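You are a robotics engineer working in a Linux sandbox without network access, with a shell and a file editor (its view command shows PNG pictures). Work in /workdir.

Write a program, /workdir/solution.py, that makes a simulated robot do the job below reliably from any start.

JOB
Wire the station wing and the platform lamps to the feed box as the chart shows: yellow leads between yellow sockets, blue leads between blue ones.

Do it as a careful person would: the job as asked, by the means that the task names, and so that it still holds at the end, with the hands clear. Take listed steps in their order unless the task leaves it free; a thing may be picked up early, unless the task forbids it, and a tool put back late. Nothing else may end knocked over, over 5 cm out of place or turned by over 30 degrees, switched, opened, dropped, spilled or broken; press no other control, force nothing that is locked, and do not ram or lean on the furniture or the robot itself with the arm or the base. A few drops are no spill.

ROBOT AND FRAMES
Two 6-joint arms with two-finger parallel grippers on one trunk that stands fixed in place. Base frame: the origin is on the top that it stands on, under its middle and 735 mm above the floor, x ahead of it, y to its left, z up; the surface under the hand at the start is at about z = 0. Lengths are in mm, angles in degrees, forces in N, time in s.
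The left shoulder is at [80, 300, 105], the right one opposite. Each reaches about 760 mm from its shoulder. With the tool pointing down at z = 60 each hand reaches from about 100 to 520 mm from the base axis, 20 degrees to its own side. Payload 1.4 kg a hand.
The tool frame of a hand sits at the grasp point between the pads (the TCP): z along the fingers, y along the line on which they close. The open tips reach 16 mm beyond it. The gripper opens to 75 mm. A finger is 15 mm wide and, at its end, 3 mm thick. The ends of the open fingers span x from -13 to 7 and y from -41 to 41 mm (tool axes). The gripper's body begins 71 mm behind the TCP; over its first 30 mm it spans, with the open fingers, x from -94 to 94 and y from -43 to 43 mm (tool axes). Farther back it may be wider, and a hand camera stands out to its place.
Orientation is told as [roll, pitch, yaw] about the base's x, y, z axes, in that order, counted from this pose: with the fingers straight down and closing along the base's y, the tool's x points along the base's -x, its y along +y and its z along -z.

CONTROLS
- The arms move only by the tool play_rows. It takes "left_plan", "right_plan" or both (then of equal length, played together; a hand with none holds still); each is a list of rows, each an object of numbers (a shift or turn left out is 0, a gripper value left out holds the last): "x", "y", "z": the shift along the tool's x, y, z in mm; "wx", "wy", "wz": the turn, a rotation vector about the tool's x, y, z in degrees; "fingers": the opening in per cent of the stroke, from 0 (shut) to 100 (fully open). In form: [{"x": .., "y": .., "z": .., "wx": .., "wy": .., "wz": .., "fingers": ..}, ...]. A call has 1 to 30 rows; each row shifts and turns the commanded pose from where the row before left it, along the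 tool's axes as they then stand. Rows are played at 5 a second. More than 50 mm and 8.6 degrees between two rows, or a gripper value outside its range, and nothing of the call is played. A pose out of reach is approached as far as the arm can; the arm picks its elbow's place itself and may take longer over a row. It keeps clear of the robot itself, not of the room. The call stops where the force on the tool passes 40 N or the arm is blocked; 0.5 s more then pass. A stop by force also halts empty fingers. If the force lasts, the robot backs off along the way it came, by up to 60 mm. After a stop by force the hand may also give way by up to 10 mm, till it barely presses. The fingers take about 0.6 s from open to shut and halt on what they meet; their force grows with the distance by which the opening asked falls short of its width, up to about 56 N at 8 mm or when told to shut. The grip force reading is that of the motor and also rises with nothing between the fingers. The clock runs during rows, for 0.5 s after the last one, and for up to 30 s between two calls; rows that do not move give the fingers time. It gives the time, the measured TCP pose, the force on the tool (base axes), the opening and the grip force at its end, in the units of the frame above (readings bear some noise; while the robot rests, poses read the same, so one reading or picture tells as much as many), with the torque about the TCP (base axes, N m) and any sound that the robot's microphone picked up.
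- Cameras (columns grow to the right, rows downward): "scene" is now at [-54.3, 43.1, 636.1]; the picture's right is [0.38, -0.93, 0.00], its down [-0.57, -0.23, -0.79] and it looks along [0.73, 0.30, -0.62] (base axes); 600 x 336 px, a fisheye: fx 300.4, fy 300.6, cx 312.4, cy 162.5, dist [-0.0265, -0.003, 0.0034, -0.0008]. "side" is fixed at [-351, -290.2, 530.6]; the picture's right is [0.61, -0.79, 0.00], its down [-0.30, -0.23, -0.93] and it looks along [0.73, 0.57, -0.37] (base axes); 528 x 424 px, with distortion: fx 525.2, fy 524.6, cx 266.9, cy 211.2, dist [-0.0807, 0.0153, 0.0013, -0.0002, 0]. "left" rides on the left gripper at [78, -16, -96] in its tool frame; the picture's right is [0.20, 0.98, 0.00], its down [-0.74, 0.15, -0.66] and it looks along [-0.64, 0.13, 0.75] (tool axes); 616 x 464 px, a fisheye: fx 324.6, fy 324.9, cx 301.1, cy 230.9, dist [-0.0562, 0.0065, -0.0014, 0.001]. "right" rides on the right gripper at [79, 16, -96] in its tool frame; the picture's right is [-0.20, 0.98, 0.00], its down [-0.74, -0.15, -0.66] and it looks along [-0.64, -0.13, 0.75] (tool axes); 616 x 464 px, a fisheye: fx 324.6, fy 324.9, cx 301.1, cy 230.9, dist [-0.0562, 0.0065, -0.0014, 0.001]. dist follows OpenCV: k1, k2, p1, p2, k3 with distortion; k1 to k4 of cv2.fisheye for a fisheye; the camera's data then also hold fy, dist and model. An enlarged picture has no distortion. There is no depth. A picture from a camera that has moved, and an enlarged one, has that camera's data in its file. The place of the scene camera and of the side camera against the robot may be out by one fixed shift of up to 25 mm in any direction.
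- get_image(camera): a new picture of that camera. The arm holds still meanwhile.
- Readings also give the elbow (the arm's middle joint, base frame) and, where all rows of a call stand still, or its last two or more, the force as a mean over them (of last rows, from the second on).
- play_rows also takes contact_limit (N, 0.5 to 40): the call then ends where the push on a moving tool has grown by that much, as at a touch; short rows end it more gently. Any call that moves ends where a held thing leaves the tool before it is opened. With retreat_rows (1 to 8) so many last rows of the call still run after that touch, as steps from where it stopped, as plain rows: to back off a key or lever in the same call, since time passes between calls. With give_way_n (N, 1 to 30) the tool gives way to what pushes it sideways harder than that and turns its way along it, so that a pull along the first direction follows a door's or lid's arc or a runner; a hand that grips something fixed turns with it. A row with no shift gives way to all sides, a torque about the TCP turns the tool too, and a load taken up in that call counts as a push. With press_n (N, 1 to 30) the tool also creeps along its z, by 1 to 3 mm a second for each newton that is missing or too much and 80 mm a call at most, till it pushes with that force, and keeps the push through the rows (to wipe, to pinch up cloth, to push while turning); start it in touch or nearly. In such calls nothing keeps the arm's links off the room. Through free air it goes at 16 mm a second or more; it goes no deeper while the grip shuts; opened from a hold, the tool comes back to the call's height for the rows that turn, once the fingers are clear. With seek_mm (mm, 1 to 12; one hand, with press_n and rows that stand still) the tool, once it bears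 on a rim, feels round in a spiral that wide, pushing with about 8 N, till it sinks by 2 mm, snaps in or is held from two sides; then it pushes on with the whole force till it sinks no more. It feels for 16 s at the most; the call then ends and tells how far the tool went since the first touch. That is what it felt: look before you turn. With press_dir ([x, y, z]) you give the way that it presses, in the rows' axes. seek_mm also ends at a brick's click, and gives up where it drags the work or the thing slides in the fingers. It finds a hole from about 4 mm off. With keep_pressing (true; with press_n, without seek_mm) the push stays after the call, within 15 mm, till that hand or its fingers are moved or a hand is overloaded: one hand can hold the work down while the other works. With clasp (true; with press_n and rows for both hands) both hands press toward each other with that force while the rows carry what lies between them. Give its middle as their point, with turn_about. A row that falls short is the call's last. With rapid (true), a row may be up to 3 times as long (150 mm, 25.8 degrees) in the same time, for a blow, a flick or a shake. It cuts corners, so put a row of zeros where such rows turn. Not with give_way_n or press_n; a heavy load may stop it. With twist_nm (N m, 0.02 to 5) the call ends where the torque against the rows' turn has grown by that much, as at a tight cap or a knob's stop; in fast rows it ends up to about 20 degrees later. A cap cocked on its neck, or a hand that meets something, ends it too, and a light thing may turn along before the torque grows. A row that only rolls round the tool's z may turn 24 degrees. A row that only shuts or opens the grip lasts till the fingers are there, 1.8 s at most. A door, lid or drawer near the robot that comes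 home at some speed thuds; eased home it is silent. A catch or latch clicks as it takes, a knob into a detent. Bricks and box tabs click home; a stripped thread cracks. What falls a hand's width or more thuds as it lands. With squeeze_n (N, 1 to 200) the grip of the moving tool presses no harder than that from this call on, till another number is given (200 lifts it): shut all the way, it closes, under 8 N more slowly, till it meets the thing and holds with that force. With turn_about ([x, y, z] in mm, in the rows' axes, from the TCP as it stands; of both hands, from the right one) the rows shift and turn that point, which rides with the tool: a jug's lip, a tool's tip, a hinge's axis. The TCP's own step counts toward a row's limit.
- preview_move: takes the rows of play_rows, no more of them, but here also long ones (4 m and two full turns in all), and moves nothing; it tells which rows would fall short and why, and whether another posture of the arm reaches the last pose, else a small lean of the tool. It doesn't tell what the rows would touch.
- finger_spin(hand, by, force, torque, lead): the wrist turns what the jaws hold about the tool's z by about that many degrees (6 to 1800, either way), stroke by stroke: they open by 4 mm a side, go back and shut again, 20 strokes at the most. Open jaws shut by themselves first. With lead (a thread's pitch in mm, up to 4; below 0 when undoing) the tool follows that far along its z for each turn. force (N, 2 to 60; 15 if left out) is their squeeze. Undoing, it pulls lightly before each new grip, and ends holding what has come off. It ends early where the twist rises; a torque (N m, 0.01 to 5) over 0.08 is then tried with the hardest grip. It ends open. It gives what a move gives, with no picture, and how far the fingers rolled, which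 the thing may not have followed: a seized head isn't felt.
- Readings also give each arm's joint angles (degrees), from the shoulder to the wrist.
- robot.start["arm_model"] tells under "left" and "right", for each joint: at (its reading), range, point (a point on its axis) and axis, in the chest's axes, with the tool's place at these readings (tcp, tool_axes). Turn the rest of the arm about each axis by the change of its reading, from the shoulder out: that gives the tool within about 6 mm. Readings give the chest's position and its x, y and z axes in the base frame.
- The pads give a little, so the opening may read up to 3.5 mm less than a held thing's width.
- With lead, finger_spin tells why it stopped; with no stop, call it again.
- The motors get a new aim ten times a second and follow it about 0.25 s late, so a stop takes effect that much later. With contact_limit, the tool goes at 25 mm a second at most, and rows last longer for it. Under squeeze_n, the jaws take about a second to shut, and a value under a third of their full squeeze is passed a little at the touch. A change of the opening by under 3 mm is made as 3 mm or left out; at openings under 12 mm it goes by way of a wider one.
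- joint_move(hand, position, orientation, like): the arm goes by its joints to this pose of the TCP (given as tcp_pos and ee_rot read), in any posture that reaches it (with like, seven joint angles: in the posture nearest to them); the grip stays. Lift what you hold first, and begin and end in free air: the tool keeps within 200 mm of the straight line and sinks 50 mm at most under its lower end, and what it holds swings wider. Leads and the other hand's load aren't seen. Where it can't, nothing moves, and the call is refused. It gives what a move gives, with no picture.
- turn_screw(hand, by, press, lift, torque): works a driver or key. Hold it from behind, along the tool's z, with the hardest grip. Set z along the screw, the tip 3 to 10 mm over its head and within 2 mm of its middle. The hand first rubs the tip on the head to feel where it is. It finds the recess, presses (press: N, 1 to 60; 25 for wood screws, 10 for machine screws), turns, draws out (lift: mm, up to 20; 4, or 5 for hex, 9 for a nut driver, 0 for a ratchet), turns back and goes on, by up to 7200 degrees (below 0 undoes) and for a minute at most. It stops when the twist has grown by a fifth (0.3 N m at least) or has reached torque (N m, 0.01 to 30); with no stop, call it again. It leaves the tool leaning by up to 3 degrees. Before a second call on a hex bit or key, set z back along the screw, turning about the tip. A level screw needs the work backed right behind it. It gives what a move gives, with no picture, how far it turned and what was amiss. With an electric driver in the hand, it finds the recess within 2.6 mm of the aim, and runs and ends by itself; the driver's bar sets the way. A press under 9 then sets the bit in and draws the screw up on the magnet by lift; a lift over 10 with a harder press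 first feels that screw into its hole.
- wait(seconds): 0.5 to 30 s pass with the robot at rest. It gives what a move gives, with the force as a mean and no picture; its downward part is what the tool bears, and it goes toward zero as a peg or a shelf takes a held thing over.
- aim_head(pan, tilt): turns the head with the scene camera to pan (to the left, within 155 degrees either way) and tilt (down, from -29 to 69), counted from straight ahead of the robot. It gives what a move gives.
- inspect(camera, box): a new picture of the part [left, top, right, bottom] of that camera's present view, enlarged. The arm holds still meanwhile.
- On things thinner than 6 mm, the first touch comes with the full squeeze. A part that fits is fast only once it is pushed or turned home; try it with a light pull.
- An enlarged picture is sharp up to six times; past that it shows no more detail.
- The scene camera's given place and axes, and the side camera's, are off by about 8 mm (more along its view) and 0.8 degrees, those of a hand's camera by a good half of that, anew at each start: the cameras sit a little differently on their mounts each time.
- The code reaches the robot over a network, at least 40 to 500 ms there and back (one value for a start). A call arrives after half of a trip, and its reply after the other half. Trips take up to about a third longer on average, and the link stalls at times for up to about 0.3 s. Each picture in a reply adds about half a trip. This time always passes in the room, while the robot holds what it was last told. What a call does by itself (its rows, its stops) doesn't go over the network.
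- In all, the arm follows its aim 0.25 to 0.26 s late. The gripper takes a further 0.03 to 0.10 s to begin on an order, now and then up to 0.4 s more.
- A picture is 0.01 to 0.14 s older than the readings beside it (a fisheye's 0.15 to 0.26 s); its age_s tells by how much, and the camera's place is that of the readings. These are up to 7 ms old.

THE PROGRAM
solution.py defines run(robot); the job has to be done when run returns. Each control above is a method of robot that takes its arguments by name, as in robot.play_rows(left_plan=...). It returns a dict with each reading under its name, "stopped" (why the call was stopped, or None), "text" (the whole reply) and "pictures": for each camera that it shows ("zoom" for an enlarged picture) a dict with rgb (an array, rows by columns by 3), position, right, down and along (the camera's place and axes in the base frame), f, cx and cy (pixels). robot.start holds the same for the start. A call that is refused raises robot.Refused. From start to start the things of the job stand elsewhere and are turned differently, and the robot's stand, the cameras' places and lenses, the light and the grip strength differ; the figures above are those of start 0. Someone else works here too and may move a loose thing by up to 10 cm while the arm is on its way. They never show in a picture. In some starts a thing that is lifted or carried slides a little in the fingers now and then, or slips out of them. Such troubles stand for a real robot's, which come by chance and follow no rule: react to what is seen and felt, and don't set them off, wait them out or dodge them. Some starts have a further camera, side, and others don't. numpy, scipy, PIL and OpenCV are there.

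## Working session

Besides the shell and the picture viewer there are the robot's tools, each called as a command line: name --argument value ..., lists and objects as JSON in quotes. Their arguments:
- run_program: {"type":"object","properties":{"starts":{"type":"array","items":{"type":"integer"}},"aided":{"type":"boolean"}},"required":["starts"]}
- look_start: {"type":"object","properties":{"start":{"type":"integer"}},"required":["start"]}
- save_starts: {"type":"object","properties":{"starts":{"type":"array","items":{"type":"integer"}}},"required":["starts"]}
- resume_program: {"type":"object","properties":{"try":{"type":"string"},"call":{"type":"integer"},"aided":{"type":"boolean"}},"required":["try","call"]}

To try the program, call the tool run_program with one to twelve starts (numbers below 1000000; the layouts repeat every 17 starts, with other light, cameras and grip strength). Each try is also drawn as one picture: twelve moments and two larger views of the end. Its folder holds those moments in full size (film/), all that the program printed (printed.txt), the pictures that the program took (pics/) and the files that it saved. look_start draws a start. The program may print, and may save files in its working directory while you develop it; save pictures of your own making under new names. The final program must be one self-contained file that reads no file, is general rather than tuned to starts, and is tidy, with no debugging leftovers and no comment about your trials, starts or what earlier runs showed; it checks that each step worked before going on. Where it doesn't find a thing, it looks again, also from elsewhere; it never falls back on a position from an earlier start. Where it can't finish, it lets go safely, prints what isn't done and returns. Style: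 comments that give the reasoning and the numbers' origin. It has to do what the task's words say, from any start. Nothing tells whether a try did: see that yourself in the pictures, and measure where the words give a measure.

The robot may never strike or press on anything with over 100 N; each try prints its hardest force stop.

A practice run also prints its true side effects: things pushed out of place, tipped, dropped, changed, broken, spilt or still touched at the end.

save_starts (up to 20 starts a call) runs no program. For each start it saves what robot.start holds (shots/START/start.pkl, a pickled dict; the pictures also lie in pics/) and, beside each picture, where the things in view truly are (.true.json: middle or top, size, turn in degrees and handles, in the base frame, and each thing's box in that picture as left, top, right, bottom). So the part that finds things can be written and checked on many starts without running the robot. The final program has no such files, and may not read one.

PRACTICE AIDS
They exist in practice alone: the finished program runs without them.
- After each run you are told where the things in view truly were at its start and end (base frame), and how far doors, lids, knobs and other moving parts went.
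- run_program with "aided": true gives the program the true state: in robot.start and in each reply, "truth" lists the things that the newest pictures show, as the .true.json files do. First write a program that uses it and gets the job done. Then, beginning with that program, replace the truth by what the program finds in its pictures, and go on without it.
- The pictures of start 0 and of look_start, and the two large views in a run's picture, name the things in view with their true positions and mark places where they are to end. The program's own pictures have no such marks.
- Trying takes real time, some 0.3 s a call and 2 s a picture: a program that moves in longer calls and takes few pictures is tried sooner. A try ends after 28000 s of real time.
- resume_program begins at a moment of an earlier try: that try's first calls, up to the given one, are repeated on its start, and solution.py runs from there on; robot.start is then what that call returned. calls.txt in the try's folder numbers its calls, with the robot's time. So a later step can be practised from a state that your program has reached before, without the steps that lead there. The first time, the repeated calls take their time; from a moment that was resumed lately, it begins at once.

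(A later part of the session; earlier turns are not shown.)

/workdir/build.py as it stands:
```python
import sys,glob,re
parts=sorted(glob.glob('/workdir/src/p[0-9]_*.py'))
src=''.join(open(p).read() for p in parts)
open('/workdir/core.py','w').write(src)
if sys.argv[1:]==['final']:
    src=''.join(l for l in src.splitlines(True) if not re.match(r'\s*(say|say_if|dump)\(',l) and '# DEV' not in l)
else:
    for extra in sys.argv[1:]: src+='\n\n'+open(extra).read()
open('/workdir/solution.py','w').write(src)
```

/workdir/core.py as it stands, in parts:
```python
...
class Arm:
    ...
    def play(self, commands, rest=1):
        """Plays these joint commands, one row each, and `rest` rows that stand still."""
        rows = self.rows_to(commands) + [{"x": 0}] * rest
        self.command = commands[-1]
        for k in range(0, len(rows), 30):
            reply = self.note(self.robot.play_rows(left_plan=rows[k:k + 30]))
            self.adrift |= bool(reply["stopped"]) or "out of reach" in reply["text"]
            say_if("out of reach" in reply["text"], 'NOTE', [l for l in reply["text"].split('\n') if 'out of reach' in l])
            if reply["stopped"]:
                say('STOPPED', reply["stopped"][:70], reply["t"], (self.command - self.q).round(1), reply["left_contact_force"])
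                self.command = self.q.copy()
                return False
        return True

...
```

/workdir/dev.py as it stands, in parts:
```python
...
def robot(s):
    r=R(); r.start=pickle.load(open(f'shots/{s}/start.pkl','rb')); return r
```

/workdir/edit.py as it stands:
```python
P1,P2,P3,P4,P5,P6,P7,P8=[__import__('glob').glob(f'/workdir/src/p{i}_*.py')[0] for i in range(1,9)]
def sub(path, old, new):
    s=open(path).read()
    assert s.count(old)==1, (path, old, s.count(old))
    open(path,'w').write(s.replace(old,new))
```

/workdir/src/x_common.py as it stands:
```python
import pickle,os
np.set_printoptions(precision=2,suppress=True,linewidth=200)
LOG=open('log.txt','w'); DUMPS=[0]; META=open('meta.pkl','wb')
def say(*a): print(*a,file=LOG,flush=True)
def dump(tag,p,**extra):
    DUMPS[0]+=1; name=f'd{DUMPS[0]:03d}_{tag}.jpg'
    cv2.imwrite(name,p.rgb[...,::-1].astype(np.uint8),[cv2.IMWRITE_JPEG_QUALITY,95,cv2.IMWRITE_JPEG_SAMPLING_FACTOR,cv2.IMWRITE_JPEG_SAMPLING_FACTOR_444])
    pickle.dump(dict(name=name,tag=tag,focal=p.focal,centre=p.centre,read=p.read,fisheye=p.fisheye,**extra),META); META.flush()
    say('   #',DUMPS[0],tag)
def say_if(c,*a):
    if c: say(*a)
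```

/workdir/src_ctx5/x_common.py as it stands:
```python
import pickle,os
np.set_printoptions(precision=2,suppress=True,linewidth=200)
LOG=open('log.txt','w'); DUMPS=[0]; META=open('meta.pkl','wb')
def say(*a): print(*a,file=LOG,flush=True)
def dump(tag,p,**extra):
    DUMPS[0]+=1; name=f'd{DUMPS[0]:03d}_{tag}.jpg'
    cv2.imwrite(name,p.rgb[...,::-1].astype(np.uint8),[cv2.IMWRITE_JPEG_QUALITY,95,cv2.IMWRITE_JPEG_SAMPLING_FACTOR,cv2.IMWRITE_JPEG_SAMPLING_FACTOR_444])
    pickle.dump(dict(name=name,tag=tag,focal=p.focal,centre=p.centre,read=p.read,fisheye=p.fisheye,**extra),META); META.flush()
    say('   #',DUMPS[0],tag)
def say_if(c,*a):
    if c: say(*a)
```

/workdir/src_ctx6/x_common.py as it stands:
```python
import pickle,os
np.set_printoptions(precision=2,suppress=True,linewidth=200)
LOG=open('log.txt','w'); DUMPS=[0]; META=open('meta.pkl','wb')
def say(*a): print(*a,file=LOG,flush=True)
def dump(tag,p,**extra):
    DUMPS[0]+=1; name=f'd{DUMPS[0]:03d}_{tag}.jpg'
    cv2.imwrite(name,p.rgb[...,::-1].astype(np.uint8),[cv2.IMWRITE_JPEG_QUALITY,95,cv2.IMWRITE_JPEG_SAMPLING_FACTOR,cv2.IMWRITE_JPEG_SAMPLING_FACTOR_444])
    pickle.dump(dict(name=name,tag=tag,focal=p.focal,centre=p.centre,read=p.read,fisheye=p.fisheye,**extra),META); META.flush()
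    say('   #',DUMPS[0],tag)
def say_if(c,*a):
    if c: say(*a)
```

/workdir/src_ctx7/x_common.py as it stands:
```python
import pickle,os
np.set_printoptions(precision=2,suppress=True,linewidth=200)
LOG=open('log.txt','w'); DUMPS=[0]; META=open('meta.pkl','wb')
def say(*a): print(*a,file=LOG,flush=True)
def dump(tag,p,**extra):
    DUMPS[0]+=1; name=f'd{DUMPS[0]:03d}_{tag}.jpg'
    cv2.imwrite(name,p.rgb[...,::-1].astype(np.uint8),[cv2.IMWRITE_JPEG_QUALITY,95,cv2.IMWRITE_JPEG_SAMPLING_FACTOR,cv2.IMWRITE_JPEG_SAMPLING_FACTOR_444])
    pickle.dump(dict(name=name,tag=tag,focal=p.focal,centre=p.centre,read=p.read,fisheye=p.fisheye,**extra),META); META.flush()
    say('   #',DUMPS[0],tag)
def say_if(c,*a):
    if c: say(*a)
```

View /workdir/v/a.png

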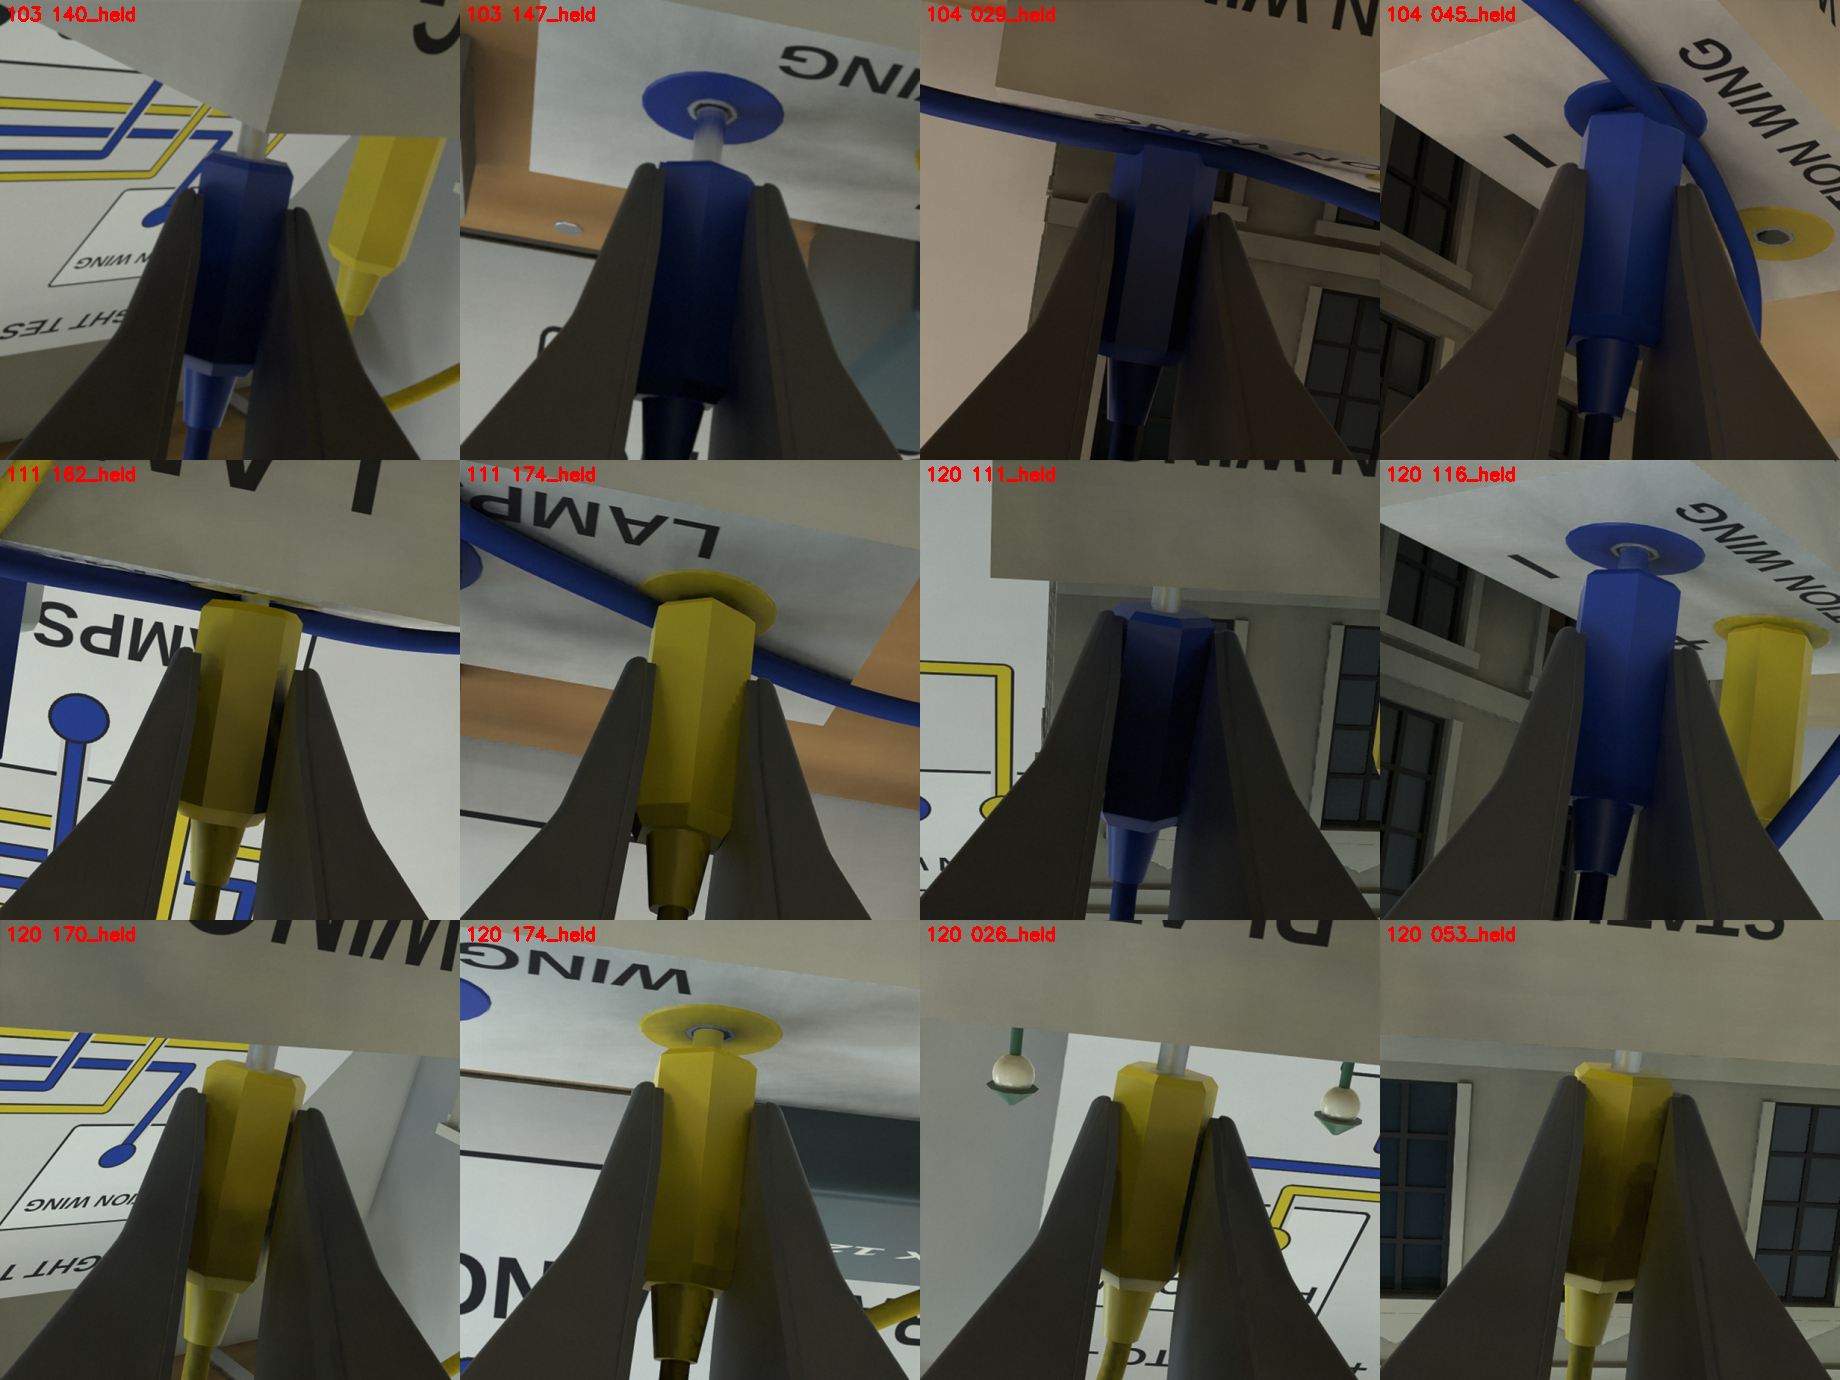

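```bash
cd /workdir && cat > ins.py <<'E'
import sys,re
def nums(s): return [float(x) for x in re.findall(r'-?\d+\.?\d*(?:e-?\d+)?',s)]
# ins.py run_start [only bad]: compact record of each push
for d in sys.argv[1:]:
    out=None; res=[]
    for l in open(d+'/log.txt'):
        s=l.strip()
        if s.startswith(('SOCKET','SEAT ')): out=[d[5:]+' '+s]; h=None; pressed=False; last=''
        elif out is None: continue
        elif s.startswith('held'): v=nums(s); h=f'h({v[0]:.0f},{v[1]:.0f},{v[2]:.0f};{v[3]:.1f},{v[5]:.1f})'
        elif s.startswith('socket tip'):
            v=nums(s); t=f'{h} tip({v[0]:.1f},{v[1]:.1f},{v[2]:.1f}) lean({v[3]:.0f},{v[4]:.0f})'
            if pressed: out.append(t)
            else: last=t
        elif s.startswith('press'):
            if not pressed: out.append(last)
            pressed=True; v=nums(s); out.append(f'P{v[0]:.0f}' + (f'[{v[7]:.0f},{v[8]:.0f},{v[9]:.0f}]' if v[0] in (8,14,20,35) else ''))
        elif s.startswith('HEARD'): out.append('SNAP')
        elif s.startswith('STOPPED'): out.append('STOP')
        elif s.startswith('MISSED'): out.append('MISSED\n     '); pressed=False
        elif s.startswith(('INSERTED','SEATED','TROUBLE')):
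            good=s.startswith('INSERTED') and float(s.split()[2])>13 and not any('MISSED' in o for o in out)
            if not good or 'ALL' in __import__('os').environ: print(' '.join(out),'=>',s[:36])
            out=None
E
python3 ins.py runs/024_start120 runs/024_start103 | cut -c1-330
```

```text
024_start120 SOCKET -197.8 0 h(5,-1,0;-1.5,-0.7) tip(-0.3,0.8,2.5) lean(-2,0) P8[3,1,6] h(5,-1,0;-1.6,-0.7) tip(1.0,-0.1,-5.3) lean(-5,-2) P10 P12 P14[-5,2,34] h(9,-10,1;-1.9,-0.3) tip(3.0,0.2,-10.6) lean(7,-4) => INSERTED False 10.6 237.9
024_start120 SEAT -197.8 10.6 26 0  P6 SNAP P10 h(4,23,-1;-4.5,1.8) tip(-0.0,0.4,-13.6) lean(-0,-2) => SEATED True 13.6 280.3
024_start120 SOCKET 231.8 5 h(-10,1,0;-4.2,-0.2) tip(0.1,0.4,4.9) lean(-1,-0) P8[1,4,9] h(-10,-1,0;-4.1,-0.2) tip(-0.5,0.5,-8.7) lean(-1,-2) P10 P12 P14[-0,3,15] P16 h(-9,-7,1;-4.6,-1.3) tip(3.2,0.9,-11.5) lean(6,-4) => INSERTED False 8.7 469.8
024_start120 SEAT 231.8 8.7 21 45 SNAP  P6 h(3,20,-0;1.9,3.0) tip(-0.9,-0.9,-13.5) lean(-1,-1) => SEATED True 13.5 516.1
024_start120 SOCKET -231.8 0 h(-1,1,-0;3.4,-0.8) tip(1.0,-0.9,5.6) lean(-2,0) P8[-3,1,12] h(-0,-3,0;3.3,-0.7) tip(4.1,-4.1,0.1) lean(-1,-1) MISSED
      h(-0,-4,0;3.3,-0.7) tip(-0.2,2.0,5.9) lean(-2,0) P8[-4,1,12] h(1,-8,0;3.1,0.4) tip(3.2,-3.2,-0.5) lean(-1,-1) MISSED
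      => TROUBLE the plug has slid in the fin
024_start120 SOCKET 197.8 0 h(-7,1,0;-4.4,-0.3) tip(-0.4,0.8,1.5) lean(-2,0) P8[-1,2,9] h(-7,1,0;-4.5,-0.3) tip(0.7,0.9,-7.6) lean(-4,-2) P10 P12 P14[2,3,15] P16 P18 h(-15,0,1;-4.6,-0.3) tip(1.5,0.1,-9.1) lean(-3,-2) => INSERTED False 7.6 927.0
024_start120 SEAT 197.8 7.6 26 45  P6 P10 P14[1,2,16] P17 P20[1,1,22] h(30,21,-6;0.7,1.4) tip(0.3,0.5,-8.1) lean(-0,-2) => SEATED False 7.6 979.7
024_start120 SEAT 197.8 7.6 26 45  P6 P10 P14[2,1,17] P17 P20[2,2,24] h(29,21,-6;0.8,3.2) tip(-0.2,0.2,-9.0) lean(-3,-4) => SEATED False 9.0 1037.9
024_start120 SOCKET -231.8 0 h(6,1,1;1.0,-2.4) tip(-0.4,0.0,3.3) lean(-2,0) P8[-1,0,11] h(11,-6,1;0.9,-2.0) tip(-0.7,-3.8,0.3) lean(3,-1) MISSED
      => TROUBLE the plug has slid in the fin
024_start120 SOCKET -231.8 0 h(5,1,1;-0.5,-3.4) tip(0.4,0.6,3.4) lean(-2,-0) P8[-0,-0,9] h(7,-8,0;-0.6,-3.3) tip(1.6,-3.0,-0.1) lean(3,-2) MISSED
      => TROUBLE the plug has slid in the fin
024_start120 SOCKET -60.95 40 h(4,-0,-1;-2.2,-1.5) tip(1.4,0.6,4.3) lean(-2,-2) P8[2,1,7] h(5,0,-0;-2.1,-1.5) tip(0.3,0.1,-4.2) lean(-5,-2) P10 P12 P14[1,0,15] h(11,-7,-1;-2.4,-1.4) tip(0.3,0.9,-6.3) lean(-2,-3) => INSERTED False 6.3 1386.5
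024_start120 SEAT -60.95 7 26 0  P6 P10 P14[-2,0,17] P17 h(30,19,-4;-1.9,0.2) tip(-5.0,3.8,-3.6) lean(6,0) => SEATED False 7 1434.6
024_start120 SEAT -60.95 7 26 0  P6 P10 P14[-0,2,19] P17 h(30,22,-4;1.9,2.6) tip(-4.1,3.6,-6.2) lean(3,2) => SEATED False 7 1481.6
024_start120 SOCKET -231.8 0 h(0,1,-0;0.5,-0.9) tip(-0.1,0.8,3.1) lean(-2,-0) P8[-4,-0,12] h(1,-4,-0;0.2,-0.9) tip(1.1,-3.6,0.4) lean(-1,-1) MISSED
      h(1,-4,-0;0.2,-0.8) tip(1.0,0.7,5.6) lean(-3,0) P8[-5,1,12] h(1,-6,0;0.3,0.0) tip(4.7,-3.9,-1.0) lean(-2,-1) MISSED
      => TROUBLE the plug has slid in the fin
024_start120 SOCKET -94.95 40 h(6,-1,0;-3.5,-0.8) tip(0.8,0.5,3.9) lean(-1,-1) P8[-4,-3,12] h(7,-2,0;-3.5,-0.8) tip(3.2,-1.6,-0.0) lean(-4,-2) MISSED
      h(7,-2,0;-3.5,-0.8) tip(-0.6,0.5,3.7) lean(-1,-1) P8[-0,0,8] h(7,-2,0;-3.5,-0.8) tip(1.7,0.3,-5.6) lean(-1,-2) P10 P12 P14[1,1,22] STOP P16 h(28,-3,-0;-3.6,-7.5) tip(8.5,8.0,-10.8) lean(0,-5) => INSERTED False 10.8 1796.0
024_start120 SEAT -94.95 10.8 26 0  P6 P10 P14[-1,-0,17] SNAP P17 h(-13,27,3;-2.2,4.3) tip(-1.0,0.2,-12.6) lean(-1,0) P20[-2,-1,23] h(-13,27,3;-2.2,4.3) tip(-1.1,0.1,-12.6) lean(-1,0) P23 h(-13,27,3;-2.2,4.3) tip(-1.2,0.1,-12.7) lean(-1,0) P26 h(-14,26,3;-2.1,4.3) tip(-1.6,0.2,-12.8) lean(0,0) P29 h(-14,26,3;-2.1,4.3) tip(-1.6,0
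024_start103 SOCKET -94.95 40 => TROUBLE the plug has slid in the fin
024_start103 SOCKET -94.95 40 h(-6,-3,-0;-0.6,-0.5) tip(-0.5,0.1,2.3) lean(-1,-1) P8[-4,-1,12] h(-6,-4,-0;-0.6,-0.5) tip(4.5,-3.2,-0.9) lean(-5,-2) MISSED
      h(-7,-3,-0;-0.5,-0.6) tip(-0.2,0.7,2.0) lean(-2,-1) P8[-5,-1,12] h(-7,-4,-0;-0.5,-0.6) tip(3.6,-0.1,-2.7) lean(-2,-4) P10 P12 STOP P14[-5,0,10] h(25,-7,1;-1.2,-3.1) tip(2.5,3.1,-7.5) lean(3,-4) => INSERTED False 7.5 831.2
024_start103 SEAT -94.95 7.5 26 0  P6 P10 P14[-2,0,20] P17 P20[-2,0,24] P23 P26 P29 P32 P35[-4,-1,39] h(29,19,-5;-6.0,0.4) tip(-0.2,0.4,-5.7) lean(7,0) => SEATED False 7.5 877.3
024_start103 SEAT -94.95 7.5 26 0  P6 P10 P14[-1,-1,17] P17 P20[-1,-1,22] P23 P26 P29 P32 P35[-3,-1,38] h(30,22,-6;-1.7,-0.4) tip(-0.3,0.4,-8.1) lean(4,-0) => SEATED False 8.1 918.5
```

```bash
cd /workdir; cat src/x_help.py; ALL=1 python3 ins.py runs/024_start{106,108,109,115,117,123} | cut -c10-250 | head -24
```

```text
class Dev:
    def __init__(s,robot,cal,wide,command=None):
        s.robot=robot; s.arm=Arm(robot); s.cal=cal; s.wide=wide; s.keep={}
        if command is not None: s.arm.command=command
    def now(s): return s.cal.tool(s.arm.q,s.arm.drive)
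    def look(s,span=0,tag=None,learn=True):
        cal,arm=s.cal,s.arm
        r=s.robot.get_image(camera='left'); p=Picture(r['pictures']['left']); q,dr=arm.q,arm.drive
        c0=s.now()@cal.mount(); c=sweep_camera(p,c0,span) if span else c0
        c,info,share,count=track_board([p],c,(12,12,8,5,3,3))
        k=None
        if learn and share>.6 and count>60:
            noise=np.linalg.inv(info+np.eye(6)*1e-3)+np.diag(np.square([.15,.15,.15,.5,.5,.5]))
            k=cal.learn(lambda x:difference(cal.tool(q,dr,x)@cal.mount(x),c),noise,8)
        say('look',tag,difference(c,c0),round(share,2),count,k)
        if tag: s.keep[tag]=(r['pictures']['left'],c,s.now(),cal.mount(),r.get('truth'))
        return c
    def zoom(s,tag,pts,least=50):
        c=s.now()@s.cal.mount(); r=s.robot.inspect(camera='left',box=s.wide.box(c,pts,least)); s.keep[tag]=(r['pictures']['zoom'],c,s.now(),s.cal.mount(),r.get('truth')); return r
    def save(s): pickle.dump((s.keep,s.cal.x,s.cal.covariance,s.arm.command),open('out.pkl','wb'))
def hand(az,tilt,place,point=(0,0,0)):
    R=turn(az*EZ)@turn(tilt*EY)@DOWN; return pose(R,np.array(place,float)-R@point)
106 SOCKET -197.8 0 h(1,2,-0;1.5,-0.3) tip(0.0,-0.3,3.6) lean(-2,-0) P8[-0,-0,10] h(1,2,-0;1.5,-0.3) tip(0.2,0.3,-8.3) lean(-1,-1) P10 P12 SNAP P14[-0,-0,15] h(1,3,-0;1.5,-0.3) tip(0.7,0.1,-13.9) lean(-1,-1) => INSERTED True 13.9 219.6
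106 SOCKET 197.8 0 h(32,0,0;4.4,-1.5) tip(0.2,0.1,3.5) lean(-2,-0) P8[1,2,8] h(32,-0,1;4.4,-1.5) tip(-0.7,-0.1,-8.4) lean(0,1) P10 SNAP P12 h(31,-0,0;4.4,-1.6) tip(-0.7,0.0,-13.7) lean(0,1) => INSERTED True 13.7 288.9
106 SOCKET 231.8 0 h(-0,0,-0;2.5,0.1) tip(0.0,1.3,4.9) lean(-2,-0) P8[-1,0,10] h(-1,1,-0;2.5,0.1) tip(0.3,0.2,-7.7) lean(-1,1) P10 P12 P14[-3,-1,18] P16 P18 SNAP P20[-1,-0,22] h(-0,-0,-0;2.4,0.1) tip(0.2,-0.0,-14.0) lean(-0,1) => INSERTED Tr
106 SOCKET -231.8 0 h(-6,4,-0;1.2,-1.0) tip(1.5,-0.1,4.0) lean(-2,-0) P8[-0,-0,9] h(-6,3,-0;1.1,-0.9) tip(0.1,0.3,-8.0) lean(-1,-1) P10 P12 SNAP P14[-1,-0,18] h(-6,3,-0;1.1,-0.9) tip(0.2,0.1,-13.9) lean(-1,-1) => INSERTED True 13.9 453.6
106 SOCKET -60.95 40 h(0,0,-0;5.1,0.4) tip(0.6,-1.4,3.5) lean(-2,-1) P8[2,-0,8] h(1,2,-0;5.0,0.4) tip(0.3,0.5,-8.7) lean(-1,-2) SNAP P10 h(1,0,-0;5.1,0.4) tip(-0.1,0.1,-13.4) lean(-1,-1) => INSERTED True 13.4 534.2
106 SOCKET -94.95 40 h(-1,1,-0;-0.4,-0.2) tip(0.9,-1.0,6.6) lean(-2,-2) P8[1,-0,9] h(-0,1,-0;-0.4,-0.2) tip(0.1,0.3,-7.9) lean(-0,-2) P10 P12 SNAP P14[-1,-1,17] h(-1,1,-0;-0.4,-0.2) tip(0.1,0.5,-13.8) lean(-0,-2) => INSERTED True 13.8 620.2
106 SOCKET 60.95 0 h(-3,5,0;2.4,-2.7) tip(0.2,0.6,2.9) lean(-2,-0) P8[1,-0,8] h(-3,5,0;2.4,-2.7) tip(0.0,0.3,-8.4) lean(-1,0) P10 SNAP P12 h(-3,4,0;2.4,-2.7) tip(-0.1,0.3,-13.9) lean(0,0) => INSERTED True 13.9 684.0
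106 SOCKET 94.95 0 h(2,-2,-0;0.8,-3.9) tip(0.8,0.8,3.8) lean(-1,0) P8[0,1,8] h(2,-3,-0;0.8,-3.9) tip(-0.2,0.1,-8.4) lean(0,1) P10 SNAP P12 h(2,-3,-0;0.8,-4.0) tip(-0.2,0.1,-13.8) lean(1,1) => INSERTED True 13.8 768.8
108 SOCKET -197.8 0 h(2,3,-0;0.8,-0.1) tip(0.5,-0.0,2.2) lean(-2,-0) P8[0,-1,8] h(2,2,-0;0.8,-0.1) tip(0.3,0.1,-8.0) lean(-0,0) P10 P12 SNAP P14[-2,-1,16] h(2,3,-0;0.8,-0.1) tip(0.4,0.2,-13.5) lean(-1,0) => INSERTED True 13.5 129.4
108 SOCKET 197.8 0 h(-1,-1,-0;-0.6,0.6) tip(-1.1,0.4,1.0) lean(-2,0) P8[1,1,8] h(-1,-2,-0;-0.5,0.6) tip(-0.8,-0.1,-8.4) lean(-1,0) P10 P12 SNAP P14[-1,-3,17] h(-1,-4,0;-0.3,0.7) tip(-1.8,-0.2,-13.8) lean(1,1) => INSERTED True 13.8 238.2
108 SOCKET -231.8 0 h(-4,2,-0;-0.9,-0.6) tip(0.7,-0.0,3.9) lean(-2,0) P8[-0,1,8] h(-4,2,-0;-0.9,-0.6) tip(-0.2,0.0,-7.4) lean(-1,0) P10 P12 P14[-3,-1,18] P16 SNAP P18 h(-4,2,-0;-0.9,-0.6) tip(-0.5,0.0,-13.6) lean(-1,0) => INSERTED True 13.6 
108 SOCKET 231.8 10 h(1,0,-0;-0.1,-0.3) tip(-0.2,1.3,3.7) lean(-1,-0) P8[-1,0,10] h(0,0,-0;-0.1,-0.3) tip(-0.3,0.0,-8.4) lean(-0,1) P10 P12 SNAP P14[-0,-2,16] h(-0,0,-0;-0.2,-0.3) tip(0.0,0.1,-14.0) lean(-1,1) => INSERTED True 14.0 504.1
108 SOCKET -60.95 40 h(1,-0,-0;-0.5,0.5) tip(1.3,0.2,4.1) lean(-2,-2) P8[-3,-1,11] h(1,0,-0;-0.6,0.5) tip(0.1,0.3,-8.1) lean(-1,-2) P10 P12 P14[-3,-2,18] P16 SNAP P18 h(1,-0,-0;-0.7,0.5) tip(-0.1,0.3,-13.7) lean(0,-1) => INSERTED True 13.7 6
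108 SOCKET -94.95 40 h(-1,0,-0;3.2,-0.6) tip(0.9,0.2,3.0) lean(-2,-1) P8[-0,-1,11] h(-1,1,-0;3.2,-0.5) tip(-0.1,0.1,-8.4) lean(-0,-1) P10 P12 P14[-2,-1,17] SNAP P16 h(-1,0,-0;3.1,-0.5) tip(0.3,0.4,-13.9) lean(-0,-1) => INSERTED True 13.9 701
108 SOCKET 60.95 0 h(-3,3,-0;2.3,-2.4) tip(1.4,0.3,1.4) lean(-2,-0) P8[2,1,8] h(-3,3,-0;2.2,-2.4) tip(-0.0,0.3,-8.8) lean(-1,1) SNAP P10 h(-3,3,-0;2.2,-2.3) tip(0.2,0.2,-13.2) lean(-1,1) => INSERTED True 13.2 781.4
108 SOCKET 94.95 0 h(-3,1,-0;1.1,-0.3) tip(-0.3,0.8,5.4) lean(-2,0) P8[1,2,8] h(-3,2,-0;1.1,-0.3) tip(0.1,0.2,-7.6) lean(-2,0) P10 P12 SNAP P14[-1,-1,17] h(-3,1,-0;1.1,-0.3) tip(-0.3,0.1,-13.8) lean(-1,1) => INSERTED True 13.8 861.7
109 SOCKET -197.8 0 h(-1,-1,-0;4.1,-0.9) tip(-0.1,-0.6,2.9) lean(-2,-0) P8[0,0,7] h(-1,-1,-0;4.1,-0.9) tip(0.1,0.2,-9.6) lean(-1,-0) SNAP P10 h(-1,-1,-0;4.1,-0.9) tip(0.2,0.2,-13.8) lean(-1,-1) => INSERTED True 13.8 100.8
109 SOCKET 197.8 0 h(-1,3,0;0.4,0.3) tip(1.3,0.2,3.6) lean(-2,0) P8[1,0,9] h(-1,1,0;0.5,0.3) tip(-1.1,0.1,-7.8) lean(1,0) P10 P12 P14[-3,0,18] SNAP P16 h(-1,0,0;0.5,0.3) tip(-1.3,-0.2,-13.9) lean(2,0) => INSERTED True 13.9 185.7
109 SOCKET -231.8 -5 h(-1,2,-0;2.2,-0.2) tip(0.1,-0.7,3.4) lean(-2,0) P8[1,-0,9] h(-1,2,0;2.2,-0.2) tip(-0.1,0.0,-7.7) lean(-2,-0) P10 P12 P14[-0,2,17] P16 SNAP P18 h(-1,2,0;2.2,-0.2) tip(0.5,0.0,-13.9) lean(-1,-1) => INSERTED True 13.9 249.
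109 SOCKET 231.8 0 h(5,1,-0;-0.1,-0.7) tip(0.4,0.6,4.4) lean(-2,-0) P8[2,-0,7] h(6,1,-0;-0.0,-0.7) tip(0.1,0.2,-7.2) lean(-1,-0) P10 P12 P14[-3,-1,18] P16 SNAP P18 h(6,1,-0;-0.1,-0.7) tip(0.3,0.1,-13.5) lean(-1,0) => INSERTED True 13.5 317.0
109 SOCKET 60.95 -40 h(-0,0,0;1.9,-1.3) tip(0.6,0.6,4.3) lean(-2,1) P8[1,-1,8] h(0,1,-0;2.0,-1.3) tip(0.2,0.3,-7.5) lean(-1,1) P10 P12 P14[0,-0,14] SNAP P16 h(-0,0,0;1.9,-1.3) tip(0.1,0.2,-13.5) lean(-1,1) => INSERTED True 13.5 396.4
109 SOCKET 94.95 -40 h(-0,2,2;4.6,-3.5) tip(1.1,-0.7,2.8) lean(-3,2) P8[2,-0,7] h(0,3,2;4.5,-3.5) tip(0.6,-0.2,-7.5) lean(-2,2) P10 P12 SNAP P14[-1,-0,17] h(0,2,2;4.6,-3.5) tip(0.3,-0.0,-13.7) lean(-2,1) => INSERTED True 13.7 473.4
109 SOCKET -60.95 0 h(5,3,-0;0.7,-1.4) tip(0.1,0.1,2.9) lean(-2,0) P8[1,-1,8] h(6,4,-0;0.7,-1.4) tip(0.2,0.1,-8.1) lean(-2,-0) P10 P12 SNAP P14[-0,1,17] h(6,3,-0;0.7,-1.4) tip(0.3,0.2,-13.7) lean(-2,-0) => INSERTED True 13.7 533.3
109 SOCKET -94.95 0 h(29,0,-0;-0.2,-0.4) tip(0.0,-0.5,2.6) lean(-2,0) P8[2,-2,6] h(29,1,-0;-0.1,-0.4) tip(0.4,0.0,-5.7) lean(-2,-0) P10 P12 P14[-0,-0,17] P16 P18 P20[-0,-1,22] P22 h(29,0,0;-0.1,-0.4) tip(0.3,0.4,-13.8) lean(-2,-0) => INSERTE
```

```bash
cd /workdir && cat > des.py <<'E'
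import sys,re
def nums(s): return [float(x) for x in re.findall(r'-?\d+\.?\d*(?:e-?\d+)?',s)]
for d in sys.argv[1:]:
    out=[]; first=False
    for l in open(d+'/log.txt'):
        s=l.strip()
        if s.startswith('PLUG'): first=True; out.append(f'\n  t{nums(s)[-1]:.0f}'  if 0 else f'| t{nums(s)[-1]:.0f}')
        if s.startswith('hover') and first: first=False; v=nums(s); out.append(f'({v[0]:.0f},{v[1]:.0f},{v[2]:.0f})')
        if s.startswith('NUDGE'): out.append('N')
        if s.startswith('REGRIP'): out.append('R')
        if s.startswith(('TURN','CLEAR')): out.append('T')
        if s.startswith('NOTE anchored'): out.append('A')
        if s.startswith('down'): out.append(f'dn{nums(s)[0]:.0f}')
    print(d[5:],' '.join(out)[:620])
E
python3 des.py runs/024_start{103,111,114,120,117,123} runs/023_start100
```

```text
024_start103 | t24 N (-4,-1,4) | t53 (1,-2,1) T | t91 (0,-2,2) R dn-2 | t149 N (-4,-2,2) | t181 (-3,-2,2) R dn-1 | t269 (-2,-0,3) R dn-1 | t356 (-0,-1,-1) | t412 (1,-1,2) R dn1 | t484 (-0,-3,3) R dn3 | t536 (2,-2,3) R dn6 | t587 (0,-2,-2) | t644 (-0,-1,0) R dn2 | t710 (1,-0,1) R dn-1 | t762 (-1,0,-3) A | t922 (-0,-1,-0) | t981 (-1,-1,2) | t1012 (-0,-0,1) R dn2 | t1069 (-0,-0,1) R dn2
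024_start111 | t28 N (-2,-2,1) | t66 N (-0,-0,-2) | t103 (0,-0,1) R dn0 | t201 (-1,1,3) | t238 N (-1,-2,2) | t277 (-2,-1,-2) R dn-1 | t360 (-1,-1,-0) R dn2 | t443 (-0,-0,-0) R dn1 | t513 (-0,-3,-0) R dn2 | t578 (-2,-1,1) R dn1 | t641 (-1,-1,-0) R dn1 | t709 (-3,-0,-1) R dn-0 | t792 (-1,-0,1) R dn2 | t861 (-3,-1,2) R dn-1 | t926 (-4,-1,2) R dn1 | t992 (-2,-0,2) R dn2 A | t1065 (-0,-0,-2) | t1140 (-2,-2,1) R dn-1 A | t1209 (0,-1,-1) A | t1402 (-2,1,1) R dn2 | t1468 (-2,-2,2) R dn6 | t1530 (-13,10,15) | t1571 (-2,16,26) | t1609 (-14,10,16) | t1646 (-2,15,27) | t1684 (-14,10,15) | t1723 (-4,14,23) | t1764 (-1,15,26) | t1827 (-12,
024_start114 | t28 (-0,-1,-1) | t92 (-2,-1,2) R dn0 | t171 (-2,-0,-2) | t217 (-2,-0,-1) | t277 (-2,-1,-2) | t310 (-2,-0,-2) R dn1 | t379 (-1,-1,1) R dn0 | t456 (-3,-1,-2) | t490 (9,8,12) R dn13 | t541 (2,5,13) R dn15 | t593 (3,2,14) | t627 (1,4,13) | t660 (1,2,13) | t691 (2,5,14) | t725 (2,2,14) | t758 (-0,3,13) | t791 (-1,4,14) | t824 (3,4,12) | t884 (2,2,14) | t941 (4,5,14) R dn16 | t994 (3,4,14) | t1026 (1,4,14) | t1060 (-1,3,15) | t1094 (-1,2,16) | t1159 (4,1,15) | t1236 A | t1294 N | t1352 | t1409
024_start120 | t33 N (-3,-1,3) | t77 (3,-0,-0) T | t132 (0,0,2) R dn-0 | t284 (-1,-3,4) R dn0 | t362 (-3,-3,7) R dn2 | t520 N (-1,-3,7) | t572 (1,-1,4) R dn-1 | t650 (-0,-2,-4) | t766 N (-1,-3,-4) | t820 (-1,1,2) R dn1 | t1042 N (0,-2,-5) | t1096 (-1,-3,-4) | t1195 (-2,-3,-4) | t1292 (-2,-1,0) R dn5 | t1485 (0,-2,-4) | t1611 (-2,-3,-0) R dn-0 | t1689 (-1,-3,-2) A | t1889 (-0,-2,-0)
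024_start117 | t28 (-3,-4,5) | t66 N (2,0,1) | t102 (-3,-3,4) | t140 (3,-0,1) R dn1 | t237 (-1,-0,2) R dn3 | t320 (1,-3,2) | t358 (-1,-4,7) | t396 (-1,-4,2) R dn3 | t497 (-0,2,3) T | t543 (-1,-4,5) | t582 (1,-2,3) | t620 (4,-2,16) | t658 (3,-5,23) | t698 (5,-3,18) A | t737 (-2,-3,2) R dn1 | t833 (-5,2,1) R dn0 | t924 (-1,-3,2) R dn2 | t996 (1,2,2) R dn1 | t1090 (0,1,2) | t1164 (3,-1,5) R dn4 A | t1236 (-1,-2,0) R dn0 | t1312 (2,-2,-0)
024_start123 | t28 N (-1,-0,1) | t57 (-1,-0,1) R dn1 | t112 (0,0,0) R dn2 | t182 (0,1,0) R dn1 | t234 (0,-1,1) R dn2 | t306 (1,-1,1) R dn0 | t362 (-4,0,1) | t417 (-2,1,0) | t481 (2,-1,2) R dn1 | t607 (2,-1,-0) R dn2 | t682 (2,0,1) | t710 (1,-1,-0) R dn-1 | t788 (-2,0,-0) | t822 (-2,0,-1) R dn1 | t879 (-1,1,-1) R dn0 | t950 (-3,0,-0) R dn0
023_start100 | t24 (-2,-4,6) R dn5 | t123 N (0,0,2) | t156 (2,-1,0) R dn2 | t292 (-0,3,2) R dn2 | t378 (0,-3,2) R dn7 | t431 (-5,-0,2) | t511 (0,-3,4) R dn2 | t571 (4,-2,4) R dn7 | t629 (3,-2,1) R dn2 | t749 (-2,-5,4) R dn6 | t806 (-5,-3,2) R dn4 | t887 (2,2,0) | t962 (3,2,-2)
```

```bash
cd /workdir && grep "^cal" -A1 runs/024_start120/log.txt | tr -s ' ' | cut -c1-250; awk '/SOCKET -231.8/{c++} c==1' runs/024_start120/log.txt | grep -v "#" | head -22 | cut -c1-150; awk '/SOCKET -197.8/{c++} c==1' runs/024_start120/log.txt | grep -v "#" | head -16 | cut -c1-150; echo; awk '/SOCKET -231.8/{c++} c==1' runs/024_start103/log.txt | grep -v "#" | head -14 | cut -c1-150; for s in 103 120 111 114 117 106; do awk '/get_image|inspect/{if(p!=""){s+=$2-p;n++}} {p=$2} END{printf "%.2f ", s/n}' runs/024_start$s/calls.txt; done
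```

```text
cal [ 0.27 -0.66 0.44 1.74 1.35 1.71 0. 0.02 0.03 0.23 0.38 -0. 0.24 0.05 0.03 0.05 0.12 0.03 -0.24 -0.28 -0.31 3.72 2.05 0.27 -0.21 0.23 0.4 -25.39
 5.82 -0.49]
  SOCKET -231.8 0
  look 0 [ 0.2  0.2  0.2  0.5 -0.4  1.2] 0.98 351
  held [-0.  1. -0.] [ 3.4 -0.6 -0.7] 0.85 11.4 kept
  held [-1.  1. -0.] [ 3.4 -0.6 -0.8] 0.82 11.4 kept
  socket tip [-2.8 -1.   1.5] lean [-3.6 -2.2] 0.85 313 [-0.8, 0.7, 0.7]
  held [-1.  1. -0.] [ 3.4 -0.7 -0.8] 0.87 11.4 kept
  socket tip [-0.   0.6  4.2] lean [-2.   0.4] 0.92 337 [0.6, 1.2, 0.7]
  held [-1.  1. -0.] [ 3.4 -0.6 -0.8] 0.88 11.4 kept
  socket tip [ 1.  -0.9  5.6] lean [-2.1  0.1] 0.92 335 [0.0, 0.3, 0.9]
  press 8 True [-1.4  3.   0.4 12.4 -2.7  0.2] [-2.6  0.9 11.7]
  held [-0. -3.  0.] [ 3.3 -0.7 -0.7] 0.83 11.4 kept
  socket tip [ 4.1 -4.1  0.1] lean [-1.3 -1.3] 0.59 200 [-1.2, 2.5, 11.7]
  MISSED [ 4.14 -4.07  0.13]
  look 0 [-0.   0.3 -0.2 -0.5 -0.3  0.6] 0.84 231
  held [-0. -4.  0.] [ 3.3 -0.7 -0.7] 0.82 11.4 kept
  held [ 0. -4. -0.] [ 3.3 -0.7 -0.7] 0.83 11.4 kept
  socket tip [-4.6  0.   0.1] lean [-3.6 -2.6] 0.67 247 [0.2, 1.7, 2.4]
  held [-0. -4.  0.] [ 3.3 -0.7 -0.7] 0.84 11.4 kept
  socket tip [-0.2  2.   5.9] lean [-2.4  0.2] 0.8 297 [1.2, 0.9, 1.9]
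  press 8 True [-1.3  2.7 -0.4 14.8 -2.3  0.1] [-3.7  0.6 11.8]
  held [ 1. -8.  0.] [ 3.1 -0.6  0.4] 0.88 11.4 new
  socket tip [ 3.2 -3.2 -0.5] lean [-1.  -1.1] 0.59 204 [-2.2, 3.0, 11.8]
  SOCKET -197.8 0
  look 0 [-0.1  0.2  0.  -0.6  0.6  0.3] 0.99 373
  held [ 5. -1. -0.] [-1.5 -0.8 -0.7] 0.86 11.4 kept
  held [ 5. -1.  0.] [-1.5 -0.8 -0.7] 0.75 11.4 kept
  socket tip [-3.1 -0.   4.3] lean [-3.7 -2.1] 0.77 321 [0.2, 0.9, 0.7]
  held [ 4. -1.  0.] [-1.5 -0.8 -0.7] 0.79 11.4 kept
  socket tip [ 1.6 -1.2  4.9] lean [-2.1  0.1] 0.88 353 [0.5, 0.9, 2.5]
  held [ 5. -1.  0.] [-1.5 -0.8 -0.7] 0.86 11.2 kept
  socket tip [-0.2 -0.9  2.6] lean [-1.8  0.4] 0.84 344 [-0.5, 0.4, 0.4]
  held [ 5. -1.  0.] [-1.5 -0.8 -0.7] 0.81 11.2 kept
  socket tip [-0.3  0.8  2.5] lean [-1.8  0.1] 0.84 348 [1.0, 0.3, 1.1]
  press 8 True [-1.   2.9 -0.9 14.3 -1.9 -0.1] [3.2 1.2 5.8]
  held [ 5. -1.  0.] [-1.6 -0.8 -0.7] 0.76 11.2 kept
  socket tip [ 1.  -0.1 -5.3] lean [-4.6 -1.7] 0.58 241 [3.1, -1.4, 5.8]
  press 10 True [-0.8  3.3  0.1 17.1 -1.6  0.2] [-1.5  0.6 13. ]
  press 12 True [-0.9  2.6  1.  20.9 -1.7  0.2] [-0.2  0.9 13.3]

  SOCKET -231.8 0
  look 0 [ 0.9  0.2 -0.1  1.   1.4  0.6] 0.99 334
  held [-3.  1. -1.] [ 0.4  0.1 -2.1] 0.81 11.3 kept
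  held [-3.  1. -1.] [ 0.4  0.1 -2.1] 0.79 11.3 kept
  socket tip [ 0.4 -2.2  7.3] lean [-2.5  0.7] 0.9 328 [0.4, 0.3, 1.6]
  held [-3.  1. -1.] [ 0.4  0.2 -2.1] 0.76 11.3 kept
  socket tip [0.9 0.1 4.5] lean [-2.1  0.2] 0.89 317 [0.2, 0.0, 1.4]
  press 8 True [-0.   2.4  2.4  8.1  0.1  0. ] [ 2.9 -0.4  6.9]
  held [-3.  1. -1.] [ 0.4  0.1 -2. ] 0.84 11.3 kept
  socket tip [-0.5  0.2 -7.3] lean [-0.5 -0.1] 0.73 271 [1.8, -2.3, 6.9]
  press 10 True [ 0.2  3.4  2.7 10.4 -0.   0.2] [-2.7  0.3 12.6]
  HEARD ['heard: snap'] 400.1
  press 12 True [-0.   3.7  3.7 12.2 -0.2  0.2] [ 0.1 -1.  12.8]
  held [-3.  2. -1.] [ 0.4  0.2 -2. ] 0.86 11.3 kept
0.23 0.78 0.57 0.47 0.48 0.48 
```

```bash
cd /workdir && python3 - <<'E'
from edit import *
sub(P3,'''            self.adrift |= bool(reply["stopped"]) or "out of reach" in reply["text"]
''','''            self.adrift |= bool(reply["stopped"]) or "out of reach" in reply["text"]
            say_if(k + 30 >= len(rows), '    ~', reply['t'], len(rows), self.q.round(0), (self.command - self.q).round(1), [l for l in reply['text'].split('\\n') if not l.startswith(('left_', 'right_', 't:', 'chest', 'head', 'left joints'))] or '')
''')
E
cat > src/x12.py <<'E'
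LIMIT=130
_run=run
def run(robot):
    robot.start["pictures"]={"left":robot.get_image(camera="left")["pictures"]["left"]}
    _run(robot)
E
python3 build.py src/x_common.py src/x12.py; grep -B1 -A1 joint_move runs/024_start120/calls.txt
```

```text
1059 1796.0 s play_rows
1060 1797.2 s joint_move
1061 1802.0 s play_rows
```

resume_program --try "024_start120" --call 1

```text
start 120: the program ran to its end; ended at 146 s after 88 calls; force stops 0; side effects: none; picture: runs/027_start120/film.png
truly, at the start (base frame, mm): yellow lead middle [569.0, 508.0, 2.0]; yellow plug middle [450.0, 409.0, 6.0], turned 137.0 degrees; yellow plug middle [480.0, 382.0, 6.0], turned 137.0 degrees; yellow lead middle [291.0, 66.0, 3.0]; yellow plug middle [369.0, 181.0, 6.0], turned 164.0 degrees; yellow plug middle [407.0, 171.0, 6.0], turned 164.0 degrees; blue lead middle [578.0, 371.0, 2.0]; blue plug middle [473.0, 276.0, 6.0], turned 114.0 degrees; blue plug middle [486.0, 241.0, 6.0], turned 122.0 degrees; blue lead middle [258.0, 116.0, 2.0]; blue plug middle [294.0, 266.0, 6.0], turned 159.0 degrees; blue plug middle [331.0, 252.0, 6.0], turned 159.0 degrees; scatter jar middle [543.0, -168.0, 396.0], turned -147.0 degrees; wiring chart middle [665.0, 34.0, 133.0], turned -135.0 degrees; model goods van middle [556.0, -153.0, 527.0], turned 43.0 degrees; scatter jar middle [618.0, -93.0, 396.0], turned -138.0 degrees
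truly, at the end (base frame, mm): yellow lead middle [569.0, 508.0, 2.0]; yellow plug middle [450.0, 409.0, 6.0], turned 137.0 degrees; yellow plug middle [480.0, 382.0, 6.0], turned 137.0 degrees; yellow lead middle [314.0, 111.0, 6.0]; yellow plug middle [369.0, 181.0, 6.0], turned 165.0 degrees; yellow plug middle [411.0, 274.0, 6.0], turned 175.0 degrees; blue lead middle [577.0, 371.0, 2.0]; blue plug middle [473.0, 276.0, 6.0], turned 114.0 degrees; blue plug middle [470.0, 259.0, 6.0], turned 105.0 degrees; blue lead middle [264.0, 114.0, 2.0]; blue plug middle [294.0, 266.0, 6.0], turned 159.0 degrees; blue plug middle [331.0, 252.0, 6.0], turned 158.0 degrees; scatter jar middle [543.0, -168.0, 396.0], turned -147.0 degrees; model goods van middle [556.0, -153.0, 527.0], turned 43.0 degrees; scatter jar middle [618.0, -93.0, 396.0], turned -138.0 degrees
Not plugged in: blue at STATION WING, yellow at STATION WING, blue at WING, yellow at WING, blue at PLATFORM, yellow at PLATFORM, blue at LAMPS, yellow at LAMPS
```

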